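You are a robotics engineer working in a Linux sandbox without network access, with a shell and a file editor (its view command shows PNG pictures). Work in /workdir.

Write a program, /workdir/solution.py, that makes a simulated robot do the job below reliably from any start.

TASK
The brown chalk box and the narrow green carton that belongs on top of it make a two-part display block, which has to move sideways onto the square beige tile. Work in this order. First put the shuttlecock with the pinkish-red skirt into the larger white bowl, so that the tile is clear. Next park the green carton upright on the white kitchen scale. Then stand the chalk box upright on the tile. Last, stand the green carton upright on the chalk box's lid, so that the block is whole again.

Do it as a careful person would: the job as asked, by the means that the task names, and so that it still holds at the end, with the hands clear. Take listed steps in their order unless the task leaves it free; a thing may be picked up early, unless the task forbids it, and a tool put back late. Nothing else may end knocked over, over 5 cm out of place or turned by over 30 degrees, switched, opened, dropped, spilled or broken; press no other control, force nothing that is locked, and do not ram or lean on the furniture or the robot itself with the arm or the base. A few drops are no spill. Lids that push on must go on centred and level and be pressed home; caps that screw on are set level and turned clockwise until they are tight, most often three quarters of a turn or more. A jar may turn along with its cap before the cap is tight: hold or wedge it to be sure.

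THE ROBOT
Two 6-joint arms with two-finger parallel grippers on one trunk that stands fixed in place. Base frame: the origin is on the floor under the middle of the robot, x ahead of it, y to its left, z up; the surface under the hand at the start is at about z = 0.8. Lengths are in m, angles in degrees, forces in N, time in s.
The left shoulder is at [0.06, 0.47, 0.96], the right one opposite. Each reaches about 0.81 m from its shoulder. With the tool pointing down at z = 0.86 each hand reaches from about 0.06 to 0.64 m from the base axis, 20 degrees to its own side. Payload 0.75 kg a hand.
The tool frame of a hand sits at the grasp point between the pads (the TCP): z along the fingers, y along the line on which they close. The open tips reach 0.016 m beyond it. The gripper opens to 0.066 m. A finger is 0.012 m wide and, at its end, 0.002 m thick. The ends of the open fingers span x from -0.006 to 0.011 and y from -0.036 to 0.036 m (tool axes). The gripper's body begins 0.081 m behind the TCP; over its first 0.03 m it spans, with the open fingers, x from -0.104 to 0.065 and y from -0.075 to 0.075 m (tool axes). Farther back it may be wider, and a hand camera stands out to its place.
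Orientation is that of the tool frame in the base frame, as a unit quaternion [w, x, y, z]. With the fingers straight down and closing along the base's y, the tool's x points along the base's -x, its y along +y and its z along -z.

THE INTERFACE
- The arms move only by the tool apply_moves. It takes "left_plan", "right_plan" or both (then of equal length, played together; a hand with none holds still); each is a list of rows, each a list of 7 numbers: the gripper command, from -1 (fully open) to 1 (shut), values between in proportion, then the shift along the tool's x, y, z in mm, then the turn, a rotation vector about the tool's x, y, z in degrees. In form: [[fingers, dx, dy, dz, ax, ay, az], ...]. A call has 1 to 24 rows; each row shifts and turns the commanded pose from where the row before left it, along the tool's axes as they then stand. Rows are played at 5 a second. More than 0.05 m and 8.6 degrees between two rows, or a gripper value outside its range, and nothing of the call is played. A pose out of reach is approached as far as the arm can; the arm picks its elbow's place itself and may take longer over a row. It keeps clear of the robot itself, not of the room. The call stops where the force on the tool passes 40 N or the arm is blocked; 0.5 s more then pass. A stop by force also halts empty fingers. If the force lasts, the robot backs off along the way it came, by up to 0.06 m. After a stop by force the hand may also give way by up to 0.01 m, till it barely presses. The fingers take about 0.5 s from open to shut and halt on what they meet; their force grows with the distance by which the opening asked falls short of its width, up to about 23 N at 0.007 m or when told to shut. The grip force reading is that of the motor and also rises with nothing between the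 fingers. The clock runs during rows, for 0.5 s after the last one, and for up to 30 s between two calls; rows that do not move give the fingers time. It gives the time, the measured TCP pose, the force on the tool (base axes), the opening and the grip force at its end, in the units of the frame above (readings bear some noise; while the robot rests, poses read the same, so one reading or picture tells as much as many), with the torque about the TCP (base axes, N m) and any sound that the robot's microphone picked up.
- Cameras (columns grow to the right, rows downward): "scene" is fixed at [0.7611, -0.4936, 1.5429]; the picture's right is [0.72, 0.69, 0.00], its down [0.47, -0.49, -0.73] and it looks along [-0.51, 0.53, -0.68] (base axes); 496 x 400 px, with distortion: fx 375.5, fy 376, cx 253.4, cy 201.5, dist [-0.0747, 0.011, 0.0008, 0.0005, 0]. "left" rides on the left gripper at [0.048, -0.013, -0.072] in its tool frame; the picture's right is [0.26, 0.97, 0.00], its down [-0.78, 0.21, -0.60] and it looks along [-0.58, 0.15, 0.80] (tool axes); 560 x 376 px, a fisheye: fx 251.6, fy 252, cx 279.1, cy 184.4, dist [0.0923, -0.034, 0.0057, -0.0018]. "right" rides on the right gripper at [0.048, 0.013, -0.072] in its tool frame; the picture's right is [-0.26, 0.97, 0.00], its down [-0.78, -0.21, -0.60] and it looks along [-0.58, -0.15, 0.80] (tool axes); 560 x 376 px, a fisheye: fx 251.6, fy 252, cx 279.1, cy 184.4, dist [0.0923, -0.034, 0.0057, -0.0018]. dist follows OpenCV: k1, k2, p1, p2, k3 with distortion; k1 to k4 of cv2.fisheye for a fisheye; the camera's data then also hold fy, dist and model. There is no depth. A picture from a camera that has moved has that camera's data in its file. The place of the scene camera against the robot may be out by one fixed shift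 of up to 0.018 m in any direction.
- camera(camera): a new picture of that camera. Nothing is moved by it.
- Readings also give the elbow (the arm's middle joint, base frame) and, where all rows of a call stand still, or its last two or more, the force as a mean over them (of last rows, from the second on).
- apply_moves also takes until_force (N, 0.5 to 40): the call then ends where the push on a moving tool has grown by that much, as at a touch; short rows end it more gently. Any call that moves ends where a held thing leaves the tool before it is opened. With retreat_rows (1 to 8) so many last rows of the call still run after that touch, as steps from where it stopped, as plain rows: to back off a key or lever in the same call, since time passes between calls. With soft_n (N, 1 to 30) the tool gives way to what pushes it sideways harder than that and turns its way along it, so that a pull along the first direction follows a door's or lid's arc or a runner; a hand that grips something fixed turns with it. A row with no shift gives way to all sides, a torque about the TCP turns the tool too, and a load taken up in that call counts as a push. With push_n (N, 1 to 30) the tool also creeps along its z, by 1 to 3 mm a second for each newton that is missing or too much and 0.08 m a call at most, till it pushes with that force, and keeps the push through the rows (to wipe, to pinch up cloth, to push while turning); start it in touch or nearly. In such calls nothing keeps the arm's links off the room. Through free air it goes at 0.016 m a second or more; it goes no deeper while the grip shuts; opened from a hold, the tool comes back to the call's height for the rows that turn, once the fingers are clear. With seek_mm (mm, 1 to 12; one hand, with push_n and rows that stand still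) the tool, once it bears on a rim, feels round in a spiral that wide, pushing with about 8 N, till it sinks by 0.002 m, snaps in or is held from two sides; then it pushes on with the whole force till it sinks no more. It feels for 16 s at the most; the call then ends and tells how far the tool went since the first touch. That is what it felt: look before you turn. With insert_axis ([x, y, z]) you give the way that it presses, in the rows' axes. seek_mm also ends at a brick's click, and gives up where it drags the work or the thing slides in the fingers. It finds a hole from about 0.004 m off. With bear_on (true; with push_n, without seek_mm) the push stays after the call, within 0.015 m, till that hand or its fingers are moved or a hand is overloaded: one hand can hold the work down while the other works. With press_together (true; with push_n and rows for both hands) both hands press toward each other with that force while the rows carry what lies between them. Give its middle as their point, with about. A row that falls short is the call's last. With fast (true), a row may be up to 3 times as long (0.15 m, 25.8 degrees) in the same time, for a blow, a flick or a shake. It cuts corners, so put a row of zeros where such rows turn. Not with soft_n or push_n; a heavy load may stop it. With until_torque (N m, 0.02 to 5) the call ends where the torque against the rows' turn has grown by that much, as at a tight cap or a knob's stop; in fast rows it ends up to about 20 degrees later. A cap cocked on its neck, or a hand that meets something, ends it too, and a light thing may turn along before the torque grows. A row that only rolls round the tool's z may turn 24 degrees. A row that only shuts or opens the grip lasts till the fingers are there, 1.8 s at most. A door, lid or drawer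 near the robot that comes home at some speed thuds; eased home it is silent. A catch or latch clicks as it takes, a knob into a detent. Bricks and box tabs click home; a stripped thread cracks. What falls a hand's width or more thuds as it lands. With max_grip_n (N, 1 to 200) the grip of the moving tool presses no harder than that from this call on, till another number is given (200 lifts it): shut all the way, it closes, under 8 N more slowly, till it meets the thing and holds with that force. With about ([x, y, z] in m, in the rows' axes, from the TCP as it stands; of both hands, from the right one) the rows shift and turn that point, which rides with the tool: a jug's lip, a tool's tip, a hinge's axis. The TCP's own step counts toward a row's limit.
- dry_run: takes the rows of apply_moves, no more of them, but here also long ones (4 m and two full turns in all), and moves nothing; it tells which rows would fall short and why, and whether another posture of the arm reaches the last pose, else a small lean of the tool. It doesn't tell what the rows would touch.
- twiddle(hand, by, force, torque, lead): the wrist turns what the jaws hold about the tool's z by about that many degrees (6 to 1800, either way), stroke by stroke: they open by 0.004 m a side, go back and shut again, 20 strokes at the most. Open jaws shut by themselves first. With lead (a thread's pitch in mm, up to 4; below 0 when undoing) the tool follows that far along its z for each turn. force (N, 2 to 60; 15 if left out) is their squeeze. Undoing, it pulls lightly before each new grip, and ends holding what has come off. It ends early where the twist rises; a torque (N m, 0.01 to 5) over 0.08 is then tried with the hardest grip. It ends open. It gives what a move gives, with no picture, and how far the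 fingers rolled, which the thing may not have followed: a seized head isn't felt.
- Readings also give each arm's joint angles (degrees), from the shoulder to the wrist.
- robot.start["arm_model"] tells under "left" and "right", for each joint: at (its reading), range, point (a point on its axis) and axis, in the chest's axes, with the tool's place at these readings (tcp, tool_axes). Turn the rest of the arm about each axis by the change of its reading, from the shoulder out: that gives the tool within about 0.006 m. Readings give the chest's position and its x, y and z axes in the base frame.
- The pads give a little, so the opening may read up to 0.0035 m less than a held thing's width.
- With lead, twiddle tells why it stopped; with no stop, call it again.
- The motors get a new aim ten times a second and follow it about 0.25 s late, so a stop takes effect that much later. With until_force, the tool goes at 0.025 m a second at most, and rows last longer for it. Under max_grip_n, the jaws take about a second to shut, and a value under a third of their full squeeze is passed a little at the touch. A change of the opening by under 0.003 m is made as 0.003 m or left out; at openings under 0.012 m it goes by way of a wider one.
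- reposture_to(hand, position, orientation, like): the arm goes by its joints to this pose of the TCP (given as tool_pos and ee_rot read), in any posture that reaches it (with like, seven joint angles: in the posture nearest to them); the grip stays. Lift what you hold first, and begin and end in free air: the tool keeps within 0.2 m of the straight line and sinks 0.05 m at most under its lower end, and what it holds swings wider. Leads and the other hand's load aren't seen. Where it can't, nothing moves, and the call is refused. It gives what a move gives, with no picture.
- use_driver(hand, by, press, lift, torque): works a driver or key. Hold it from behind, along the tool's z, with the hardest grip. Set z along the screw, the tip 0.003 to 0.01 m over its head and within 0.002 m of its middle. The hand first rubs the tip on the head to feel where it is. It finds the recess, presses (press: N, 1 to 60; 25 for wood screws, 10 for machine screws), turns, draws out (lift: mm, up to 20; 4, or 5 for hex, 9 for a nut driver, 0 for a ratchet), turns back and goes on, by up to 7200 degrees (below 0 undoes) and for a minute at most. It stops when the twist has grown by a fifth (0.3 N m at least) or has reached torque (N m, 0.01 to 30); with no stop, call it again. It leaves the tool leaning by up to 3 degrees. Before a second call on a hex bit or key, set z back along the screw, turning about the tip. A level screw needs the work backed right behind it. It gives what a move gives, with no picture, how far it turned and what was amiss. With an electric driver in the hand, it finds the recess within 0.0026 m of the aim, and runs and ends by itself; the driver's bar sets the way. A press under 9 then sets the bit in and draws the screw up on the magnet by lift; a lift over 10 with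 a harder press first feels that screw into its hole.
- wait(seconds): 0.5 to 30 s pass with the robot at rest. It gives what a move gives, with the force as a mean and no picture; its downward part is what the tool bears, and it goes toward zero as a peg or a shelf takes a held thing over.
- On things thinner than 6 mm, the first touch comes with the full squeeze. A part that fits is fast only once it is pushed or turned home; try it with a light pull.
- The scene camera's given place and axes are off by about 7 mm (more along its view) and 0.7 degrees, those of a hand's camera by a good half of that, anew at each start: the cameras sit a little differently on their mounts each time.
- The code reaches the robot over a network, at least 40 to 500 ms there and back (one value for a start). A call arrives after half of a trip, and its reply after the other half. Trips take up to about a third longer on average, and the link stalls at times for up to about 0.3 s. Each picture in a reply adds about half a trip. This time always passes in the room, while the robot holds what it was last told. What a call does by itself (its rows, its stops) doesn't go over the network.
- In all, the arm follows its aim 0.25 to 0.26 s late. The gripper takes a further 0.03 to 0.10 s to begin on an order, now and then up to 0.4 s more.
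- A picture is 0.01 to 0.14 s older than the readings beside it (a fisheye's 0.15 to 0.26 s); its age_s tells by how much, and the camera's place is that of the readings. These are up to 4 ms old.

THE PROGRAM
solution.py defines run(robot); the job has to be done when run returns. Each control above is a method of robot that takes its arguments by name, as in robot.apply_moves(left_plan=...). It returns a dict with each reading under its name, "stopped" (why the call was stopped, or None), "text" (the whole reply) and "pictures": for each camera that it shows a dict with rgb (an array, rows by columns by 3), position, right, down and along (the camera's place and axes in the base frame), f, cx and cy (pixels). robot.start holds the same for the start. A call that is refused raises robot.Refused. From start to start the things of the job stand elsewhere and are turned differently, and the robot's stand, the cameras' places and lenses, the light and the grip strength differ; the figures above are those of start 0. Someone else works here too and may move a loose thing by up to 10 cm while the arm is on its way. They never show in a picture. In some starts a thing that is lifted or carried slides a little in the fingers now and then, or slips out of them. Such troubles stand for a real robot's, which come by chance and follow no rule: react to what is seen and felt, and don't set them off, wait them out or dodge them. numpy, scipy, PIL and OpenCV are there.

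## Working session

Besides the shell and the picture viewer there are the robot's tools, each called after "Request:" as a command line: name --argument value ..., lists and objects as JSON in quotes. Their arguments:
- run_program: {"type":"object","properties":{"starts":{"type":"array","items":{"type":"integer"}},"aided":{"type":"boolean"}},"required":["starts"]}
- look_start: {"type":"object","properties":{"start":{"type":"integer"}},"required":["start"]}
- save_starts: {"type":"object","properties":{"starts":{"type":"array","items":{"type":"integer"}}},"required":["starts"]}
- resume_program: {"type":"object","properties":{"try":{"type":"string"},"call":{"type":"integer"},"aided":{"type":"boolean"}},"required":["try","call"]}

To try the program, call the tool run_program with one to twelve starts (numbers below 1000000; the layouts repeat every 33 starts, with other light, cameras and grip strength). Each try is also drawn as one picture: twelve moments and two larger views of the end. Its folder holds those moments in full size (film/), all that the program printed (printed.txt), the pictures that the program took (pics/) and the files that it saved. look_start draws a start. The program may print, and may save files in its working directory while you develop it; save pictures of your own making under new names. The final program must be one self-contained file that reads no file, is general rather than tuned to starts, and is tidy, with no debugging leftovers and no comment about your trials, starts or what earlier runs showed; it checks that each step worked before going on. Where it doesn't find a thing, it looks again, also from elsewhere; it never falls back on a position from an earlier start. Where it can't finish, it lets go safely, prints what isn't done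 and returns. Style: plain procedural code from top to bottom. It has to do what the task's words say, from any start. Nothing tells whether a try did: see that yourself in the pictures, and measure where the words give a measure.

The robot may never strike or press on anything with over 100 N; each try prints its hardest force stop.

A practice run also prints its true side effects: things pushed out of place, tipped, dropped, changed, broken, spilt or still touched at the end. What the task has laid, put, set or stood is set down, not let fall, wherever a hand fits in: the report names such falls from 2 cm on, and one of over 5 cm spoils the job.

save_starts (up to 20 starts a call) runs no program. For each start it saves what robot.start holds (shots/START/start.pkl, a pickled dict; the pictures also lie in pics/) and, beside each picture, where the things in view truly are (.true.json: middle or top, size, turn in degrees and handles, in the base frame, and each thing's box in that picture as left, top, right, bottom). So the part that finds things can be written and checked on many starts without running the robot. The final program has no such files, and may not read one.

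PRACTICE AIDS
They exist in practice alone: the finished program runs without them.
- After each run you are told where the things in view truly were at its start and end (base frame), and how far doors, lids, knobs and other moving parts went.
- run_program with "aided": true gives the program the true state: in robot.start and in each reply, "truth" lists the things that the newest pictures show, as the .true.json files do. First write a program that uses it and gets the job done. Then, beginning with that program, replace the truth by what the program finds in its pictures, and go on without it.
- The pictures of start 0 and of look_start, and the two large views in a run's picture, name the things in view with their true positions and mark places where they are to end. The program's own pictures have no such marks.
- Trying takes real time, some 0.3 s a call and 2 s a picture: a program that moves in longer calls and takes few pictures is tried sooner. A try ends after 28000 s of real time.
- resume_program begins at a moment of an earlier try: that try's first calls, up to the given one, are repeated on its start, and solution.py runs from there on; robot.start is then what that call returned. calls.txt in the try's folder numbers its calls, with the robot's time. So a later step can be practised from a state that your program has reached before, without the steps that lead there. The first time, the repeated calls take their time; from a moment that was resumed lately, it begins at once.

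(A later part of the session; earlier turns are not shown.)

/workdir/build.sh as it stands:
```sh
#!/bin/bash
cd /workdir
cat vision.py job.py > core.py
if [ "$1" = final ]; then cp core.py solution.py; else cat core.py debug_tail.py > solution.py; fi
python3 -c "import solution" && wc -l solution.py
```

```bash
cd /workdir && cat job.py
```

```text
def tool_axes(heading, tilt):
    """Fingers down, leaning by tilt towards heading and closing across it."""
    return Rotation.from_euler("ZY", [heading, 180 - tilt], degrees=True).as_matrix()


def direction(heading):
    return np.array([np.cos(np.radians(heading)), np.sin(np.radians(heading)), 0.0])


def bearing(vector):
    return np.degrees(np.arctan2(vector[1], vector[0]))


def nearest(angle, wish, period):
    """The angle, give or take whole periods, that is nearest to wish."""
    return wish + (angle - wish + period / 2) % period - period / 2


def flat(vector):
    return np.linalg.norm(vector[:2])


def upright(place, heading=0.0):
    return {"p": np.array(place, float), "R": turn(UP * np.radians(heading))}


def picture_axes(picture):
    return Rotation.from_matrix(np.array([picture["right"], picture["down"], picture["along"]], float).T).as_matrix()


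def read(arm, name):
    return np.array(arm["reply"][arm["side"] + "_" + name], float)


def tcp(arm):
    return read(arm, "tool_pos")


def read_axes(arm):
    return Rotation.from_quat(np.roll(read(arm, "ee_rot"), -1)).as_matrix()


def outward(arm, place):
    return bearing(place - arm["shoulder"])


def holding(arm):
    return arm["load"] is not None and read(arm, "finger_gap") > arm["load"]["gap"] - 0.008


def held_pose(arm):
    tool = arm["lean"] @ read_axes(arm)
    return {"p": tcp(arm) + tool @ arm["load"]["p"], "R": tool @ arm["load"]["R"], "held": True}


def make_arm(robot, side, known, lost):
    """All that is kept about one arm.

    aim: the commanded axes; lean: how the hand truly leans from its readings.
    Both arms share known, the last pose of each thing, and lost, the things that have to be searched for.
    """
    arm = {"robot": robot, "side": side, "known": known, "lost": lost, "reply": robot.start,
           "shoulder": np.array(SHOULDERS[side]), "grip": -1.0, "lean": np.eye(3), "load": None}
    picture = robot.start["pictures"][side]
    arm["aim"] = read_axes(arm)
    axes = arm["aim"].T @ picture_axes(picture)
    arm["given place"] = (picture["position"] - tcp(arm)) @ arm["aim"]
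    arm["mount"] = axes, find_mount(picture, axes, np.array(CAMERA_ON_HAND[side]))
    arm["table"] = table_colour(picture)
    return arm


def move(arm, shift, rotation=None, step=0.025, rest=0):
    """Shift the commanded pose along the base's axes and turn it to rotation."""
    start = arm["aim"]
    arm["aim"] = start if rotation is None else rotation
    swing = Rotation.from_matrix(start.T @ arm["aim"]).as_rotvec()
    count = int(np.ceil(max(1, np.linalg.norm(shift) / step, np.degrees(np.linalg.norm(swing)) / 6)))
    rows = [[*(1000 * shift @ start @ turn(swing * i / count) / count), *np.degrees(swing / count)]
            for i in range(count)]
    rows = [[float(v) for v in [arm["grip"], *row]] for row in rows + [[0] * 6] * rest]
    for i in range(0, len(rows), 24):
        arm["reply"] = arm["robot"].apply_moves(**{arm["side"] + "_plan": rows[i:i + 24]}, max_grip_n=GRIP_FORCE)
        if arm["reply"]["stopped"]:
            break
    if arm["reply"]["stopped"] or Rotation.from_matrix(arm["aim"].T @ read_axes(arm)).magnitude() > 0.15:
        arm["aim"] = read_axes(arm)
        raise RuntimeError(arm["reply"]["stopped"] or "the arm has fallen short")


def stretch(arm, position, rotation):
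    return np.linalg.norm(position - WRIST * rotation[:, 2] - arm["shoulder"])


def least_tilt(arm, floor, goals):
    """The least tilt from floor on with which the arm easily reaches each (position, heading), or else the best one."""
    def excess(tilt):
        return max(EASY_REACH, *(stretch(arm, position, tool_axes(heading, tilt)) for position, heading in goals))

    return min(range(floor, 52, 2), key=lambda tilt: excess(tilt) + 0.0007 * tilt)


def within_reach(arm, position, rotation):
    position = np.array(position, float)
    while stretch(arm, position, rotation) > FULL_REACH and flat(position - arm["shoulder"]) > 0.2:
        position -= 0.002 * direction(outward(arm, position))
    return position


def go(arm, position, heading, tilt, step=0.025):
    """Move to a pose, or as near to it as the arm reaches, allowing for the hand's lean."""
    rotation = arm["lean"].T @ tool_axes(heading, tilt)
    position = within_reach(arm, position, rotation)
    now = nearest(bearing(arm["aim"][:, 1]) - 90, outward(arm, tcp(arm)), 360)
    then = nearest(heading, outward(arm, position), 360)
    if abs(then - now) > 130:
        move(arm, (position - tcp(arm)) / 2, tool_axes((now + then) / 2, tilt), step)
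    move(arm, position - tcp(arm), rotation, step, rest=1)
    if np.linalg.norm(position - tcp(arm)) > 0.03:
        move(arm, position - tcp(arm), rest=1)


def rise(arm, height):
    """Go up until the tool is at least at this height."""
    for _ in range(3):
        if tcp(arm)[2] < height:
            move(arm, within_reach(arm, [*tcp(arm)[:2], height + 0.012], arm["aim"]) - tcp(arm), step=0.015)


def withdraw(arm):
    """Go up and back towards the shoulder, out of the other arm's way."""
    rise(arm, max(1.1, tcp(arm)[2] + 0.02))
    spare = flat(tcp(arm) - arm["shoulder"]) - 0.36
    if spare > 0.02:
        move(arm, -spare * direction(outward(arm, tcp(arm))), step=0.02)


def look(arm):
    picture = arm["robot"].camera(camera=arm["side"])["pictures"][arm["side"]]
    tool = picture_axes(picture) @ arm["mount"][0].T
    view = make_view(picture, picture["position"] - tool @ arm["given place"], tool, float(read(arm, "finger_gap")),
                     arm["mount"], arm["table"])
    return without(view, arm["lean"], arm["load"]["name"], held_pose(arm)) if holding(arm) else view


def find(arm, view, name, guesses, radius, slack, leeway=0.0):
    """The pose of a thing that is seen within radius of a guess, or None.

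    slack: degrees by which the lean may change; leeway: by how much the fit may fall short of the usual.
    """
    if name == "tile":
        view = without(view, arm["lean"], "bowl", arm["known"]["bowl"])
    view = aspect(view, name)
    pose = fittest(search(view, arm["lean"], slack, guess, radius) for guess in guesses)
    return pose if pose["match"] > SHAPES[name]["least"] - leeway else None


def remember(arm, name, pose):
    arm["known"][name], arm["lean"] = pose, pose["lean"]
    arm["lost"].discard(name)


def observe(arm, name, slack=2.0, view=None):
    """Whether a thing is seen around where it last was."""
    pose = find(arm, view or look(arm), name, [arm["known"][name]], 0.12, slack)
    arm["lost"].add(name)
    if pose:
        remember(arm, name, pose)
    return pose is not None


def home_in(arm, name, side_angle, floor_tilt, goals):
    """Come down over a thing, looking at each station. Gives the point to grip, the heading and the tilt."""
    grasp, known = GRASPS[name], arm["known"]
    stage, nudges, heading = 0, 0, None
    for _ in range(20):
        point = known[name]["p"] + UP * grasp["height"]
        if heading is None:
            heading = nearest(bearing(known[name]["R"][:, 0]), outward(arm, point) + side_angle, grasp["period"])
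            tilt = least_tilt(arm, floor_tilt, [(point + UP * (grasp["depth"] + 0.035), heading), *goals])
        back, height = grasp["stations"][stage]
        station = point + UP * (grasp["depth"] + height) - back * direction(heading)
        if nudges:
            station[2] = max(station[2] - 0.004, tcp(arm)[2] - 0.002)
        go(arm, station, heading, tilt if stage else min(tilt, 30))
        if not observe(arm, name, 2.0 if stage < 2 else 1.0):
            if stage == 0:
                raise RuntimeError(f"the {name} is not where it was")
            stage, nudges = 0, 0
            continue
        moved = known[name]["p"] + UP * grasp["height"] - point
        turned = nearest(bearing(known[name]["R"][:, 0]) - heading, 0, grasp["period"])
        point, heading = point + moved, heading + turned
        if flat(moved) > (0.012 if stage > 1 else 0.035) or abs(turned) > 15:
            stage, nudges, heading = 0, 0, None
        elif stage < len(grasp["stations"]) - 1:
            stage += 1
        elif abs((point - tcp(arm)) @ direction(heading + 90)) < grasp["play"] and abs(turned) < 6:
            return point - grasp["short"] * direction(heading), heading - turned, tilt
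        else:
            stage, nudges = (stage, nudges + 1) if nudges < 3 else (1, 0)
    raise RuntimeError(f"the hand does not settle over the {name}")


def enter(arm, name, point):
    """Lower the open fingers past the thing's top in short steps. Gives whether they got by without meeting it."""
    depth = GRASPS[name]["depth"]
    for height in np.arange(depth + 0.018, 0.012, -0.007):
        goal = point + UP * height
        move(arm, goal - tcp(arm), step=0.006)
        if tcp(arm)[2] > goal[2] + 0.003 and read(arm, "wrist_force")[2] > 11:
            rise(arm, point[2] + depth + 0.055)
            return False
    move(arm, point - tcp(arm), step=0.01)
    return True


def take(arm, name, side_angle, floor_tilt, goals=()):
    """Grip a thing from above, with a tilt that also reaches the goals, and lift it."""
    arm["grip"], arm["load"] = -1.0, None
    for _ in range(3):
        point, heading, tilt = home_in(arm, name, side_angle, floor_tilt, goals)
        if enter(arm, name, point):
            break
    else:
        raise RuntimeError(f"a finger keeps meeting the top of the {name}")
    arm["grip"] = 1.0
    move(arm, 0 * UP, rest=2)
    gap, (least, most) = read(arm, "finger_gap"), GRASPS[name]["widths"]
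    if not least < gap < most:
        raise RuntimeError(f"the fingers have missed the {name}")
    pose, tool = arm["known"][name], tool_axes(heading, tilt)
    lengthwise = nearest(heading, bearing(pose["R"][:, 0]), 180) + 90 * (name == "carton" and gap > 0.0412)
    arm["load"] = {"name": name, "p": (pose["p"] - tcp(arm)) @ tool * [1, 0, 1], "heading": heading, "tilt": tilt,
                   "R": tool.T @ turn(UP * np.radians(lengthwise)), "from": pose["p"], "gap": gap}
    arm["lost"].add(name)
    rise(arm, tcp(arm)[2] + 0.04)


def carry(arm, base, heading):
    """Bring the base of the held thing to a place."""
    load = arm["load"]
    go(arm, base - tool_axes(heading, load["tilt"]) @ load["p"], heading, load["tilt"], step=0.02)
    if not holding(arm):
        raise RuntimeError(f"the {load['name']} has slipped out")


def lift_to(arm, level):
    rise(arm, tcp(arm)[2] + level - held_pose(arm)["p"][2])


def hover(arm, name, spot, heading, asides, height):
    """Bring the held thing over spot(pose) of another thing, and give that spot.

    The load hides much of what is under it, so the first look is from aside, and so is a second one in case of doubt.
    """
    known, over, doubted, misses = arm["known"], False, False, 0
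    for _ in range(9):
        carry(arm, spot(known[name]) + (UP * height if over else asides[misses]), heading)
        seen = observe(arm, name)
        if over and (seen or doubted) and flat(spot(known[name]) - held_pose(arm)["p"]) < 0.018:
            return spot(known[name])
        if seen or over:
            over, doubted, misses = seen or doubted, doubted or not seen, 0
        elif misses + 1 < len(asides):
            misses += 1
        else:
            raise RuntimeError(f"the {name} is not where it was")
    raise RuntimeError(f"the hand does not settle over the {name}")


def let_go(arm, place, opening=-1.0):
    """Leave the held thing at a place and draw the fingers back out: from the box level, lest they lift its lid."""
    name = arm["load"]["name"]
    remember(arm, name, dict(upright(place, bearing(held_pose(arm)["R"][:, 0])), lean=arm["lean"]))
    arm["grip"], arm["load"] = opening, None
    move(arm, 0 * UP, rest=2)
    back = -arm["aim"][:, 2]
    move(arm, 0.1 * unit(back * [1, 1, 0]) if name == "box" else (GRASPS[name]["depth"] + 0.06) * back, step=0.012)
    arm["grip"] = -1.0


def set_down(arm, base, place):
    """Lower the held thing from base to place and let go. It may hang low in the fingers, so feel all the way."""
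    shift = place - base
    level, firm = tcp(arm)[2] + shift[2], 18
    move(arm, shift * [1, 1, 0] - 0.004 * UP)
    for _ in range(int(-shift[2] / 0.004) + 12):
        push = read(arm, "wrist_force")[2]
        near = tcp(arm)[2] < level + 0.01
        if push > (firm if near else 18):
            break
        if not near:
            firm = np.clip(push + 6, 9, 18)
        move(arm, -0.004 * UP)
    else:
        raise RuntimeError(f"the {arm['load']['name']} finds nothing to stand on")
    move(arm, (push - 5) / 2000 * UP)
    let_go(arm, place)


def put_back(arm):
    """Set down what is still held where it was taken."""
    if holding(arm):
        place, heading = arm["load"]["from"], arm["load"]["heading"]
        carry(arm, place + UP * max(held_pose(arm)["p"][2] - place[2], SLIDE), heading)
        carry(arm, place + UP * SLIDE, heading)
        set_down(arm, held_pose(arm)["p"], place)
        withdraw(arm)


def survey(arm, name, levels, attempt):
    """If a thing is lost, look for it on these levels from one viewpoint after another, with an empty hand."""
    viewpoints = VIEWPOINTS[arm["side"]]
    slack = 0.5 if name == "shuttlecock" else 2.5  # from afar it is too small to tell the lean
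    leeway = 0.07 if name == "tile" else 0.0  # it is faint from above, and a closer look follows
    for index in range(attempt, attempt + len(viewpoints)):
        if name not in arm["lost"]:
            return
        put_back(arm)
        position, heading, tilt, middle = viewpoints[index % len(viewpoints)]
        if np.linalg.norm(position - tcp(arm)) > 0.03:
            rise(arm, 1.07)
            go(arm, position, heading, tilt)
        pose = find(arm, look(arm), name, [upright([*middle, z]) for z in levels], 0.24, slack, leeway)
        if pose:
            remember(arm, name, pose)
    if name in arm["lost"]:
        raise RuntimeError(f"the {name} is not to be seen")


def watch(right, left, name, levels, attempt):
    """Put the right hand where it sees a thing from the side that faces away from the left arm."""
    for index in range(4):
        survey(right, name, levels, attempt + index // 2)
        place = right["known"][name]["p"]
        heading = outward(left, place) + 148 - 12 * (attempt % 2)
        position = place * [1, 1, 0] - 0.22 * direction(heading) + 1.07 * UP
        rise(right, 1.0)
        go(right, position, heading, 30)
        if observe(right, name) and flat(right["known"][name]["p"] - place) < 0.04:
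            return
    raise RuntimeError(f"the {name} is not to be seen")


def stand_on(right, left, support, height):
    """Stand what the left hand holds on the middle of another thing, guided by the right hand's camera.

    The thing waits short of the support, where it hides none of it, and then goes over it.
    """
    known, name = left["known"], left["load"]["name"]
    offset, over, doubted = 0 * UP, False, False
    lift_to(left, known[support]["p"][2] + height + SLIDE - 0.01)
    for _ in range(9):
        before = known[support]["p"]
        goal = before + UP * height - offset
        heading = outward(left, goal)
        short = 0.11 * direction(heading)
        if support == "box":
            heading += np.clip(nearest(bearing(known[support]["R"][:, 0]) - heading, 0, 90), -20, 20)
        carry(left, goal + 0.04 * UP if over else goal + SLIDE * UP - short, heading)
        view, held = look(right), held_pose(left)
        guesses = [dict(held, p=held["p"] + offset - slide * UP) for slide in (0, 0.018, 0.036, 0.054)]
        thing = find(right, view, name, guesses, 0.03 if over else 0.06, 0.3)
        if not thing:
            raise RuntimeError(f"the {name} is not seen in the hand")
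        offset = thing["p"] - held["p"]
        seen = observe(right, support, 0.3, without(view, right["lean"], name, thing))
        if not seen and not over:
            raise RuntimeError(f"the {support} is not where it was")
        if flat(known[support]["p"] - before) > 0.06:
            raise RuntimeError(f"the {support} has been moved")
        place = known[support]["p"] + UP * height
        if over and (seen or doubted) and flat(place - thing["p"]) < 0.01:
            break
        over, doubted = seen or doubted, doubted or not seen
    else:
        raise RuntimeError(f"the {name} does not settle over the {support}")
    set_down(left, thing["p"], place)
    left["lost"].discard(support)
    withdraw(left)
    known[name] = upright(place, bearing(thing["R"][:, 0]))
    if not observe(right, name, 0.3) or flat(known[name]["p"] - known[support]["p"]) > 0.02:
        raise RuntimeError(f"the {name} does not stand on the {support}")


def tried(robot, action, *arguments):
    try:
        action(*arguments)
    except (RuntimeError, robot.Refused) as trouble:
        print(f"{action.__name__.replace('_', ' ')}: {trouble}")
        return False
    return True


def shuttlecock_in_bowl(right, heading):
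    """Whether the skirt's red shows inside the bowl."""
    known = right["known"]
    go(right, known["bowl"]["p"] + 0.17 * UP - 0.02 * direction(heading), heading, 10)
    view = look(right)
    if not observe(right, "bowl", view=view):
        raise RuntimeError("the bowl is not where it was")
    axes, eye = camera_pose(view, right["lean"])
    inside = known["bowl"]["p"] + 0.03 * UP + np.concatenate([circle(16) * r for r in (0.008, 0.02, 0.032, 0.044)])
    at = pixels(view["picture"], (inside - eye) @ axes)
    return np.mean(sample(aspect(view, "shuttlecock")["seen"], at) > 0) > 0.15


def put_shuttlecock_in_bowl(right, left, attempt):
    known = right["known"]
    survey(right, "bowl", [TABLE_Z], attempt)
    if not holding(right):
        if attempt > 0 and shuttlecock_in_bowl(right, outward(right, known["bowl"]["p"])):
            return
        survey(right, "shuttlecock", [TILE_Z, TABLE_Z] if attempt else [TILE_Z], attempt)
        known.setdefault("tile", dict(upright([*known["shuttlecock"]["p"][:2], TABLE_Z]), rough=True))
        right["lost"].discard("tile")
        take(right, "shuttlecock", 0, 10)
    heading = right["load"]["heading"]
    to_cork = 0.024 * held_pose(right)["R"][:, 0]
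    lift_to(right, TABLE_Z + 0.1)
    asides = [(0.025, 0.13, -0.16), (0.05, -0.16, -0.24)] @ tool_axes(heading, right["load"]["tilt"]).T
    middle = hover(right, "bowl", lambda bowl: bowl["p"] + to_cork, heading, asides, 0.1)
    carry(right, middle + 0.05 * UP, heading)
    carry(right, middle + 0.019 * UP, heading)
    let_go(right, middle, -0.4)
    right["lost"].add("shuttlecock")
    if not shuttlecock_in_bowl(right, heading):
        raise RuntimeError("the shuttlecock is not in the bowl")


def pan(scale):
    """The middle of the scale's pan, which lies beyond its display."""
    return scale["p"] + 0.018 * scale["R"][:, 0] * np.sign(scale["R"][0, 0]) + UP * (SCALE_Z - TABLE_Z)


def park_carton_on_scale(right, left, attempt):
    known = left["known"]
    survey(left, "scale", [TABLE_Z], attempt)
    if not holding(left):
        if attempt == 0:
            survey(left, "box", [TABLE_Z], attempt)
            known["carton"] = upright([*known["box"]["p"][:2], TABLE_Z + BOX_HEIGHT], bearing(known["box"]["R"][:, 0]))
            left["lost"].discard("carton")
        survey(left, "carton", [TABLE_Z + BOX_HEIGHT, SCALE_Z, TABLE_Z], attempt)
        take(left, "carton", 0, 22)
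    heading, tilt = outward(left, pan(known["scale"])) + PARKING_ANGLE, left["load"]["tilt"]
    aside = 0.08 * direction(heading + 90) - 0.26 * np.sin(np.radians(tilt)) * direction(heading)
    lift_to(left, TABLE_Z + BOX_HEIGHT + SLIDE - 0.01)
    carry(left, pan(known["scale"]) + aside + UP * (held_pose(left)["p"][2] - SCALE_Z), heading)
    middle = hover(left, "scale", pan, heading, [aside + UP * (SLIDE + 0.02)], SLIDE)
    set_down(left, held_pose(left)["p"], middle)
    go(left, middle - 0.09 * direction(heading) + 0.2 * UP, heading, tilt)
    view = look(left)
    if not (observe(left, "carton", view=view)
            and observe(left, "scale", view=without(view, left["lean"], "carton", known["carton"]))
            and flat(known["carton"]["p"] - pan(known["scale"])) < 0.035):
        raise RuntimeError("the carton does not stand on the scale")


def stand_box_on_tile(right, left, attempt):
    known = left["known"]
    in_sight = tried(right["robot"], watch, right, left, "tile", [TABLE_Z], attempt)
    if not holding(left):
        survey(left, "box", [TABLE_Z, TILE_Z], attempt)
        rise(left, 1.01)
        goal = known["tile"]["p"] + UP * 0.16
        take(left, "box", 0, 22, [(goal, outward(left, goal))])
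    if not in_sight:  # the box may have hidden it
        withdraw(left)
        watch(right, left, "tile", [TABLE_Z], attempt)
    stand_on(right, left, "tile", TILE_Z - TABLE_Z)


def stand_carton_on_box(right, left, attempt):
    known = left["known"]
    watch(right, left, "box", [TILE_Z], attempt)
    if not holding(left):
        survey(left, "carton", [SCALE_Z, TILE_Z + BOX_HEIGHT, TABLE_Z], attempt)
        rise(left, max(1.01, known["carton"]["p"][2] + 0.17))
        goal = known["box"]["p"] + UP * (BOX_HEIGHT + 0.14)
        parked = flat(known["carton"]["p"] - known["scale"]["p"]) < 0.1
        take(left, "carton", PARKING_ANGLE if parked else 0, 26, [(goal, outward(left, goal))])
    stand_on(right, left, "box", BOX_HEIGHT)


def back_off(arm):
    """After a mishap: open empty fingers and draw back."""
    move(arm, 0 * UP, rest=3)
    if not holding(arm):
        arm["grip"], arm["load"] = -1.0, None
        move(arm, 0 * UP, rest=2)
    withdraw(arm)


def run(robot):
    known, lost = {}, set(SHAPES)
    right, left = (make_arm(robot, side, known, lost) for side in ("right", "left"))
    tried(robot, go, left, *VIEWPOINTS["left"][0][:3])
    steps = [put_shuttlecock_in_bowl, park_carton_on_scale, stand_box_on_tile, stand_carton_on_box]
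    for index, step in enumerate(steps):
        arm = left if index else right
        for attempt in range(ATTEMPTS):
            if tried(robot, step, right, left, attempt):
                break
            tried(robot, back_off, arm)
        else:
            tried(robot, put_back, arm)
            print("Not done:", ", ".join(step.__name__.replace("_", " ") for step in steps[index:]))
            return
    print("Done.")
```

Request:
run_program --starts '[274,248,104,94]' --aided true

```text
start 274: the program ran to its end; ended at 254 s after 182 calls; force stops 0; side effects: none; picture: runs/039_start274/film.png
truly, at the start (base frame, m): pink shuttlecock middle [0.311, -0.062, 0.831], turned -84.0 degrees; mixing bowl middle [0.409, -0.202, 0.834], turned -87.0 degrees; gel carton middle [0.445, 0.126, 0.986], turned -85.0 degrees; kitchen scale pan top [0.368, 0.35, 0.818], turned -90.0 degrees; chalk box middle [0.445, 0.126, 0.858], turned -85.0 degrees; swatch tile middle [0.35, -0.03, 0.806], turned -90.0 degrees; chalk box lid middle [0.445, 0.126, 0.918], turned to -0.0 degrees (shut 0.0, open 170.0); gel carton lid middle [0.444, 0.126, 1.055], turned to -0.0 degrees (shut 0.0, open 170.0); kitchen scale tare button middle [0.264, 0.295, 0.819], slid to -0.0 (shut 0.0, open 0.002); kitchen scale middle [0.35, 0.35, 0.809], turned -90.0 degrees
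truly, at the end (base frame, m): pink shuttlecock middle [0.415, -0.197, 0.838], turned -85.0 degrees; mixing bowl middle [0.409, -0.202, 0.834], turned -87.0 degrees; gel carton middle [0.35, -0.036, 0.998], turned -63.0 degrees; kitchen scale pan top [0.368, 0.35, 0.818], turned -90.0 degrees; chalk box middle [0.351, -0.036, 0.87], turned -63.0 degrees; swatch tile middle [0.35, -0.03, 0.806], turned -90.0 degrees; chalk box lid middle [0.351, -0.036, 0.93], turned to -0.0 degrees (shut 0.0, open 170.0); gel carton lid middle [0.349, -0.036, 1.067], turned to -0.0 degrees (shut 0.0, open 170.0); kitchen scale tare button middle [0.264, 0.295, 0.819], slid to -0.0 (shut 0.0, open 0.002); lid middle [0.305, -0.57, 0.848], turned -90.0 degrees; kitchen scale middle [0.35, 0.35, 0.809], turned -90.0 degrees; aloe gel jar middle [0.305, -0.57, 0.825], turned -90.0 degrees; blue shuttlecock middle [0.655, -0.368, 0.821], turned 25.0 degrees
truly, parts that move: chalk box lid turns from 0 (shut) to 170 (open) degrees: -0 at the start, -0 to -0 on the way, -0 at the end; gel carton lid turns from 0 (shut) to 170 (open) degrees: -0 at the start, -0 to -0 on the way, -0 at the end; kitchen scale tare button slides from 0 (shut) to 2 (open) mm: -0 at the start, -0 to -0 on the way, -0 at the end
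#182 Done.

start 248: the program ran to its end; ended at 226 s after 175 calls; force stops 0; side effects: none; picture: runs/039_start248/film.png
truly, at the start (base frame, m): pink shuttlecock middle [0.261, -0.062, 0.831], turned -84.0 degrees; mixing bowl middle [0.29, -0.239, 0.834], turned 20.0 degrees; gel carton middle [0.323, 0.094, 0.986], turned -180.0 degrees; kitchen scale pan top [0.318, 0.35, 0.818], turned -90.0 degrees; chalk box middle [0.323, 0.094, 0.858], turned -180.0 degrees; swatch tile middle [0.3, -0.03, 0.806], turned -90.0 degrees; chalk box lid middle [0.323, 0.095, 0.918], turned to -0.0 degrees (shut 0.0, open 170.0); gel carton lid middle [0.323, 0.095, 1.055], turned to -0.0 degrees (shut 0.0, open 170.0); kitchen scale tare button middle [0.214, 0.295, 0.819], slid to -0.0 (shut 0.0, open 0.002); kitchen scale middle [0.3, 0.35, 0.809], turned -90.0 degrees
truly, at the end (base frame, m): pink shuttlecock middle [0.29, -0.241, 0.837], turned -108.0 degrees; mixing bowl middle [0.29, -0.239, 0.834], turned 20.0 degrees; gel carton middle [0.298, -0.04, 0.998], turned -153.0 degrees; kitchen scale pan top [0.318, 0.35, 0.818], turned -90.0 degrees; chalk box middle [0.302, -0.042, 0.87], turned 116.0 degrees; swatch tile middle [0.3, -0.031, 0.806], turned -90.0 degrees; chalk box lid middle [0.302, -0.041, 0.93], turned to -0.0 degrees (shut 0.0, open 170.0); gel carton lid middle [0.297, -0.04, 1.067], turned to -0.0 degrees (shut 0.0, open 170.0); kitchen scale tare button middle [0.214, 0.295, 0.819], slid to -0.0 (shut 0.0, open 0.002); kitchen scale middle [0.3, 0.35, 0.809], turned -90.0 degrees; blue shuttlecock middle [0.605, -0.368, 0.821], turned 25.0 degrees
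truly, parts that move: chalk box lid turns from 0 (shut) to 170 (open) degrees: -0 at the start, -0 to -0 on the way, -0 at the end; gel carton lid turns from 0 (shut) to 170 (open) degrees: -0 at the start, -0 to -0 on the way, -0 at the end; kitchen scale tare button slides from 0 (shut) to 2 (open) mm: -0 at the start, -0 to -0 on the way, -0 at the end; after sun lotion pump bottle pump slides from 0 (shut) to 13 (open) mm: -0 at the start, -0 to -0 on the way, -0 at the end; gel carton tuck flap turns from 0 (shut) to 80 (open) degrees: 0.1 at the start, 0.1 to 1.1 on the way, 1.1 at the end
#175 Done.

start 104: the program ran to its end; ended at 274 s after 171 calls; force stops 0; side effects: none; picture: runs/039_start104/film.png
truly, at the start (base frame, m): pink shuttlecock middle [0.361, -0.012, 0.831], turned -84.0 degrees; mixing bowl middle [0.464, -0.2, 0.834], turned -87.0 degrees; gel carton middle [0.381, 0.195, 0.986], turned 42.0 degrees; kitchen scale pan top [0.418, 0.4, 0.818], turned -90.0 degrees; chalk box middle [0.381, 0.195, 0.858], turned 42.0 degrees; swatch tile middle [0.4, 0.02, 0.806], turned -90.0 degrees; chalk box lid middle [0.381, 0.195, 0.918], turned to -0.0 degrees (shut 0.0, open 170.0); gel carton lid middle [0.381, 0.195, 1.055], turned to -0.0 degrees (shut 0.0, open 170.0); kitchen scale tare button middle [0.314, 0.345, 0.819], slid to -0.0 (shut 0.0, open 0.002); kitchen scale middle [0.4, 0.4, 0.809], turned -90.0 degrees
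truly, at the end (base frame, m): pink shuttlecock middle [0.471, -0.197, 0.838], turned -90.0 degrees; mixing bowl middle [0.464, -0.2, 0.834], turned -87.0 degrees; gel carton middle [0.403, 0.013, 0.998], turned 33.0 degrees; kitchen scale pan top [0.418, 0.4, 0.818], turned -90.0 degrees; chalk box middle [0.403, 0.008, 0.87], turned -56.0 degrees; swatch tile middle [0.4, 0.02, 0.806], turned -90.0 degrees; chalk box lid middle [0.402, 0.008, 0.93], turned to -0.0 degrees (shut 0.0, open 170.0); gel carton lid middle [0.404, 0.012, 1.067], turned to -0.0 degrees (shut 0.0, open 170.0); kitchen scale tare button middle [0.314, 0.345, 0.819], slid to -0.0 (shut 0.0, open 0.002); lid middle [0.355, -0.52, 0.848], turned -90.0 degrees; blue shuttlecock middle [0.705, -0.318, 0.821], turned 25.0 degrees; kitchen scale middle [0.4, 0.4, 0.809], turned -90.0 degrees; aloe gel jar middle [0.355, -0.52, 0.825], turned -90.0 degrees
truly, parts that move: chalk box lid turns from 0 (shut) to 170 (open) degrees: -0 at the start, -0 to -0 on the way, -0 at the end; gel carton lid turns from 0 (shut) to 170 (open) degrees: -0 at the start, -0 to -0 on the way, -0 at the end; kitchen scale tare button slides from 0 (shut) to 2 (open) mm: -0 at the start, -0 to -0 on the way, -0 at the end
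#171 Done.

start 94: the program ran to its end; ended at 313 s after 208 calls; force stops 0; side effects: none; picture: runs/039_start94/film.png
truly, at the start (base frame, m): pink shuttlecock middle [0.361, -0.062, 0.831], turned -84.0 degrees; mixing bowl middle [0.483, -0.233, 0.834], turned -84.0 degrees; gel carton middle [0.44, 0.105, 0.986], turned 171.0 degrees; kitchen scale pan top [0.418, 0.35, 0.818], turned -90.0 degrees; chalk box middle [0.44, 0.105, 0.858], turned 171.0 degrees; swatch tile middle [0.4, -0.03, 0.806], turned -90.0 degrees; chalk box lid middle [0.44, 0.105, 0.918], turned to -0.0 degrees (shut 0.0, open 170.0); gel carton lid middle [0.44, 0.106, 1.055], turned to -0.0 degrees (shut 0.0, open 170.0); kitchen scale tare button middle [0.314, 0.295, 0.819], slid to -0.0 (shut 0.0, open 0.002); kitchen scale middle [0.4, 0.35, 0.809], turned -90.0 degrees
truly, at the end (base frame, m): pink shuttlecock middle [0.488, -0.23, 0.838], turned -102.0 degrees; mixing bowl middle [0.483, -0.233, 0.834], turned -84.0 degrees; gel carton middle [0.409, -0.047, 0.998], turned 130.0 degrees; kitchen scale pan top [0.418, 0.35, 0.818], turned -90.0 degrees; chalk box middle [0.405, -0.04, 0.87], turned 130.0 degrees; swatch tile middle [0.4, -0.03, 0.806], turned -90.0 degrees; chalk box lid middle [0.406, -0.039, 0.93], turned to -0.0 degrees (shut 0.0, open 170.0); gel carton lid middle [0.409, -0.046, 1.067], turned to -0.0 degrees (shut 0.0, open 170.0); kitchen scale tare button middle [0.314, 0.295, 0.819], slid to -0.0 (shut 0.0, open 0.002); blue shuttlecock middle [0.705, -0.368, 0.821], turned 25.0 degrees; kitchen scale middle [0.4, 0.35, 0.809], turned -90.0 degrees
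truly, parts that move: chalk box lid turns from 0 (shut) to 170 (open) degrees: -0 at the start, -0 to 0.2 on the way, -0 at the end; gel carton lid turns from 0 (shut) to 170 (open) degrees: -0 at the start, -0 to -0 on the way, -0 at the end; kitchen scale tare button slides from 0 (shut) to 2 (open) mm: -0 at the start, -0 to -0 on the way, -0 at the end; after sun lotion pump bottle pump slides from 0 (shut) to 13 (open) mm: -0 at the start, -0 to -0 on the way, -0 at the end
#107 stand box on tile: stopped in row 3 (left hand): the held thing left the tool; the commanded pose is now the m
#208 Done.
```

```bash
cd /workdir && grep -n -B8 -A25 '^!! stand box' runs/039_start94/log.txt | cut -c1-200 | head -80; for s in 274 248 104 94; do echo == $s; grep 'FIND.* tile ' runs/039_start$s/log.txt | cut -c1-160; done
```

```text
104- mv l #102 [0 0 -7] -> [437 105 896] F [3 -3 6] g66.0 J [93 -34 44 58] N0 
105- mv l #103 [1 0 -18] -> [438 103 878] F [3 -3 6] g66.0 J [93 -35 42 60] N0 
106-   TEXT heard: thud
107- mv l #104 [0 0 0] -> [438 103 876] F [0 -2 7] g57.8 J [93 -35 42 60] N15 
108- mv l #105 [0 0 52] -> [432 112 894] F [0 1 -16] g57.8 J [91 -31 48 54] N15  {box [433 114 875] 171/2}
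109- mv l #106 [0 0 35] -> [433 109 933] F [0 1 -12] g61.9 J [88 -28 54 51] N1  {box [435 112 859] 169/1}
110-   TEXT stopped in row 3 (left hand): the held thing left the tool; the commanded pose is now the measured one
111- mv l #107 [0 0 38] -> [435 108 978] F [-4 5 -2] g34.3 J [83 -27 59 47] N0  {box [433 114 858] 170/0}
112:!! stand box on tile: stopped in row 3 (left hand): the held thing left the tool; the commanded pose is now the measured one
113- mv l #108 [0 0 0] -> [435 108 979] F [2 -2 2] g0.0 J [83 -27 59 47] N26 
114- mv l #109 [0 0 0] -> [435 107 978] F [2 -4 3] g66.0 J [83 -26 59 47] N0 
115- mv l #110 [0 0 134] -> [434 106 1104] F [-8 8 -11] g66.0 J [59 -23 82 36] N0 
116- mv l #111 [-116 113 0] -> [320 217 1109] F [9 -12 6] g66.0 J [99 -25 76 44] N0 
117- mv r #112 [-41 8 -7] -> [391 -244 1065] F [14 3 5] g66.0 J [100 36 72 -70] N0 
118-FIND 24 r r0.12 lean [-5.9 -2.1] tile [417 -28 807] -4/0 e0.96 f0.80 sh1.00 m1.28 err [17 2 7] 86 
119- mv l #114 [-80 -117 61] -> [237 106 1176] F [-6 17 -17] g66.0 J [58 -16 106 41] N0 
120-FIND 25 l r0.24 lean [-4.2  3.5] box [438 103 800] 169/0 e0.82 f0.26 sh1.00 m0.92 err [5 -11 0] -1 
121- mv l #116 [113 15 -163] -> [348 117 1018] F [1 -3 7] g66.0 J [96 -32 61 61] N0 
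122-FIND 26 l r0.12 lean [-4.6  3.4] box [439 107 803] 166/0 e0.84 f0.27 sh0.91 m1.05 err [6 -7 3] -4 
123- mv l #118 [84 -8 -26] -> [433 114 987] F [-11 13 -3] g66.0 J [87 -29 56 50] N0 
124-FIND 27 l r0.12 lean [-5.   3.1] box [435 113 803] 166/0 e0.76 f0.11 sh0.49 m0.91 err [2 -1 3] -4 
125- mv l #120 [-5 1 -19] -> [432 112 973] F [3 -3 6] g66.0 J [89 -29 53 51] N0 
126-FIND 28 l r0.12 lean [-5.2  2.8] box [436 112 803] 166/0 e0.84 f0.32 sh0.61 m1.07 err [3 -2 3] -4 
127- mv l #122 [-2 3 -25] -> [429 112 947] F [3 -3 7] g66.0 J [92 -31 49 54] N0 
128-FIND 29 l r0.12 lean [-5.8  2.3] box [439 110 802] 166/0 e0.95 f0.47 sh0.69 m1.24 err [6 -4 2] -4 
129- mv l #124 [3 0 -9] -> [431 111 938] F [1 -3 6] g66.0 J [92 -32 48 55] N0 
130- mv l #125 [1 2 -7] -> [433 112 932] F [1 -4 6] g66.0 J [93 -32 47 55] N0 
131- mv l #126 [-1 0 -8] -> [433 113 924] F [3 -3 6] g66.0 J [94 -33 46 56] N0 
132- mv l #127 [-1 -1 -7] -> [433 112 917] F [4 -3 7] g66.0 J [94 -34 45 57] N0 
133- mv l #128 [-1 0 -7] -> [432 113 910] F [3 -3 6] g66.0 J [95 -34 44 58] N0 
134- mv l #129 [0 -1 -7] -> [432 111 903] F [2 -4 6] g66.0 J [96 -35 43 59] N0 
135- mv l #130 [0 1 -7] -> [432 111 896] F [3 -5 7] g66.0 J [96 -36 42 60] N0 
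136- mv l #131 [0 1 -18] -> [432 112 878] F [2 -4 6] g66.0 J [97 -37 40 62] N0 
137- mv l #132 [0 0 0] -> [432 112 878] F [-4 4 5] g57.8 J [97 -37 40 62] N15 
== 274
FIND 16 r r0.12 lean [0.1 1.6] tile [338 -27 798] 2/0 e0.92 f0.60 sh0.97 m1.14 err [-12 3 -2] 92 
FIND 28 r r0.12 lean [-0.   1.6] tile [339 -26 797] 2/0 e0.95 f0.64 sh0.98 m1.27 err [-11 4 -3] 92 
FIND 30 r r0.12 lean [-0.   1.6] tile [339 -25 797] 2/0 e0.95 f1.24 sh0.66 m1.27 err [-11 5 -3] 92 
== 248
FIND 18 r r0.12 lean [ 0.1 -3.7] tile [312 -32 800] -0/0 e0.94 f0.83 sh1.00 m1.16 err [12 -1 0] 90 
FIND 24 r r0.12 lean [ 0.3 -3.5] tile [310 -33 799] 90/0 e0.85 f0.76 sh1.00 m1.17 err [10 -2 -1] 180 
FIND 26 r r0.12 lean [ 0.2 -3.5] tile [311 -32 798] -0/0 e0.90 f1.25 sh0.66 m1.22 err [11 -1 -2] 90 
== 104
FIND 18 r r0.12 lean [4.1 1.1] tile [395 8 791] 1/0 e0.77 f0.79 sh1.00 m0.99 err [-5 -12 -9] 91 
FIND 24 r r0.12 lean [4.1 1. ] tile [394 16 786] 1/0 e0.80 f0.79 sh1.00 m1.12 err [-6 -4 -14] 91 
FIND 26 r r0.12 lean [4.1 1. ] tile [394 10 787] 1/0 e0.80 f1.19 sh0.64 m1.12 err [-6 -10 -13] 91 
== 94
FIND 17 r r0.12 lean [-6.4 -1.3] tile [417 -29 804] -4/0 e0.97 f0.80 sh1.00 m1.19 err [17 1 4] 86 
FIND 18 r r0.12 lean [-6.1 -2.2] tile [418 -26 807] -4/0 e0.97 f0.77 sh1.00 m1.29 err [18 4 7] 86 
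FIND 24 r r0.12 lean [-5.9 -2.1] tile [417 -28 807] -4/0 e0.96 f0.80 sh1.00 m1.28 err [17 2 7] 86 
FIND 31 r r0.12 lean [-5.9 -2.1] tile [417 -28 807] -4/0 e0.98 f0.79 sh1.00 m1.30 err [17 2 7] 86 
FIND 33 r r0.12 lean [-6.  -2.1] tile [417 -28 807] -4/0 e0.97 f0.99 sh0.75 m1.29 err [17 2 7] 86 
FIND 35 r r0.12 lean [-6.  -2.1] tile [417 -29 807] -4/0 e0.98 f1.27 sh0.60 m1.30 err [17 1 7] 86 
```

View /workdir/runs/039_start94/film.png

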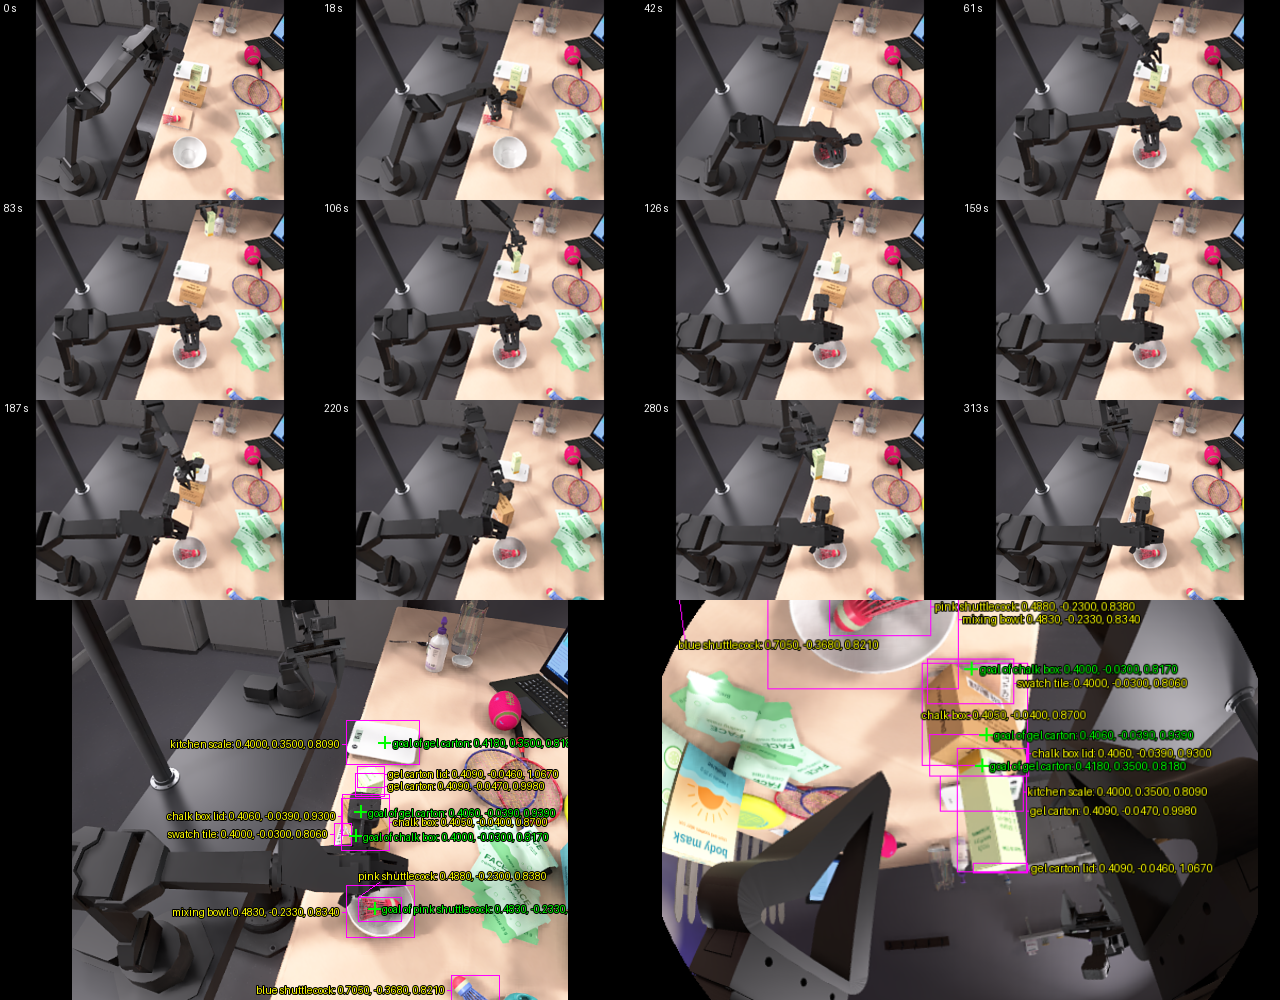

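```bash
cd /workdir && ./build.sh final && awk 'length>120' solution.py | wc -l && cp solution.py final_040.py && cp vision.py vision_040.py && cp job.py job_040.py && md5sum solution.py && grep -n -i 'truth\|pickle\|open(\|debug' solution.py; python3 -m pyflakes solution.py 2>&1 | head
```

```text
931 solution.py
0
f4cf159c5de4f2b2ebdd32795bf2024c  solution.py
python3.13: No module named pyflakes
```

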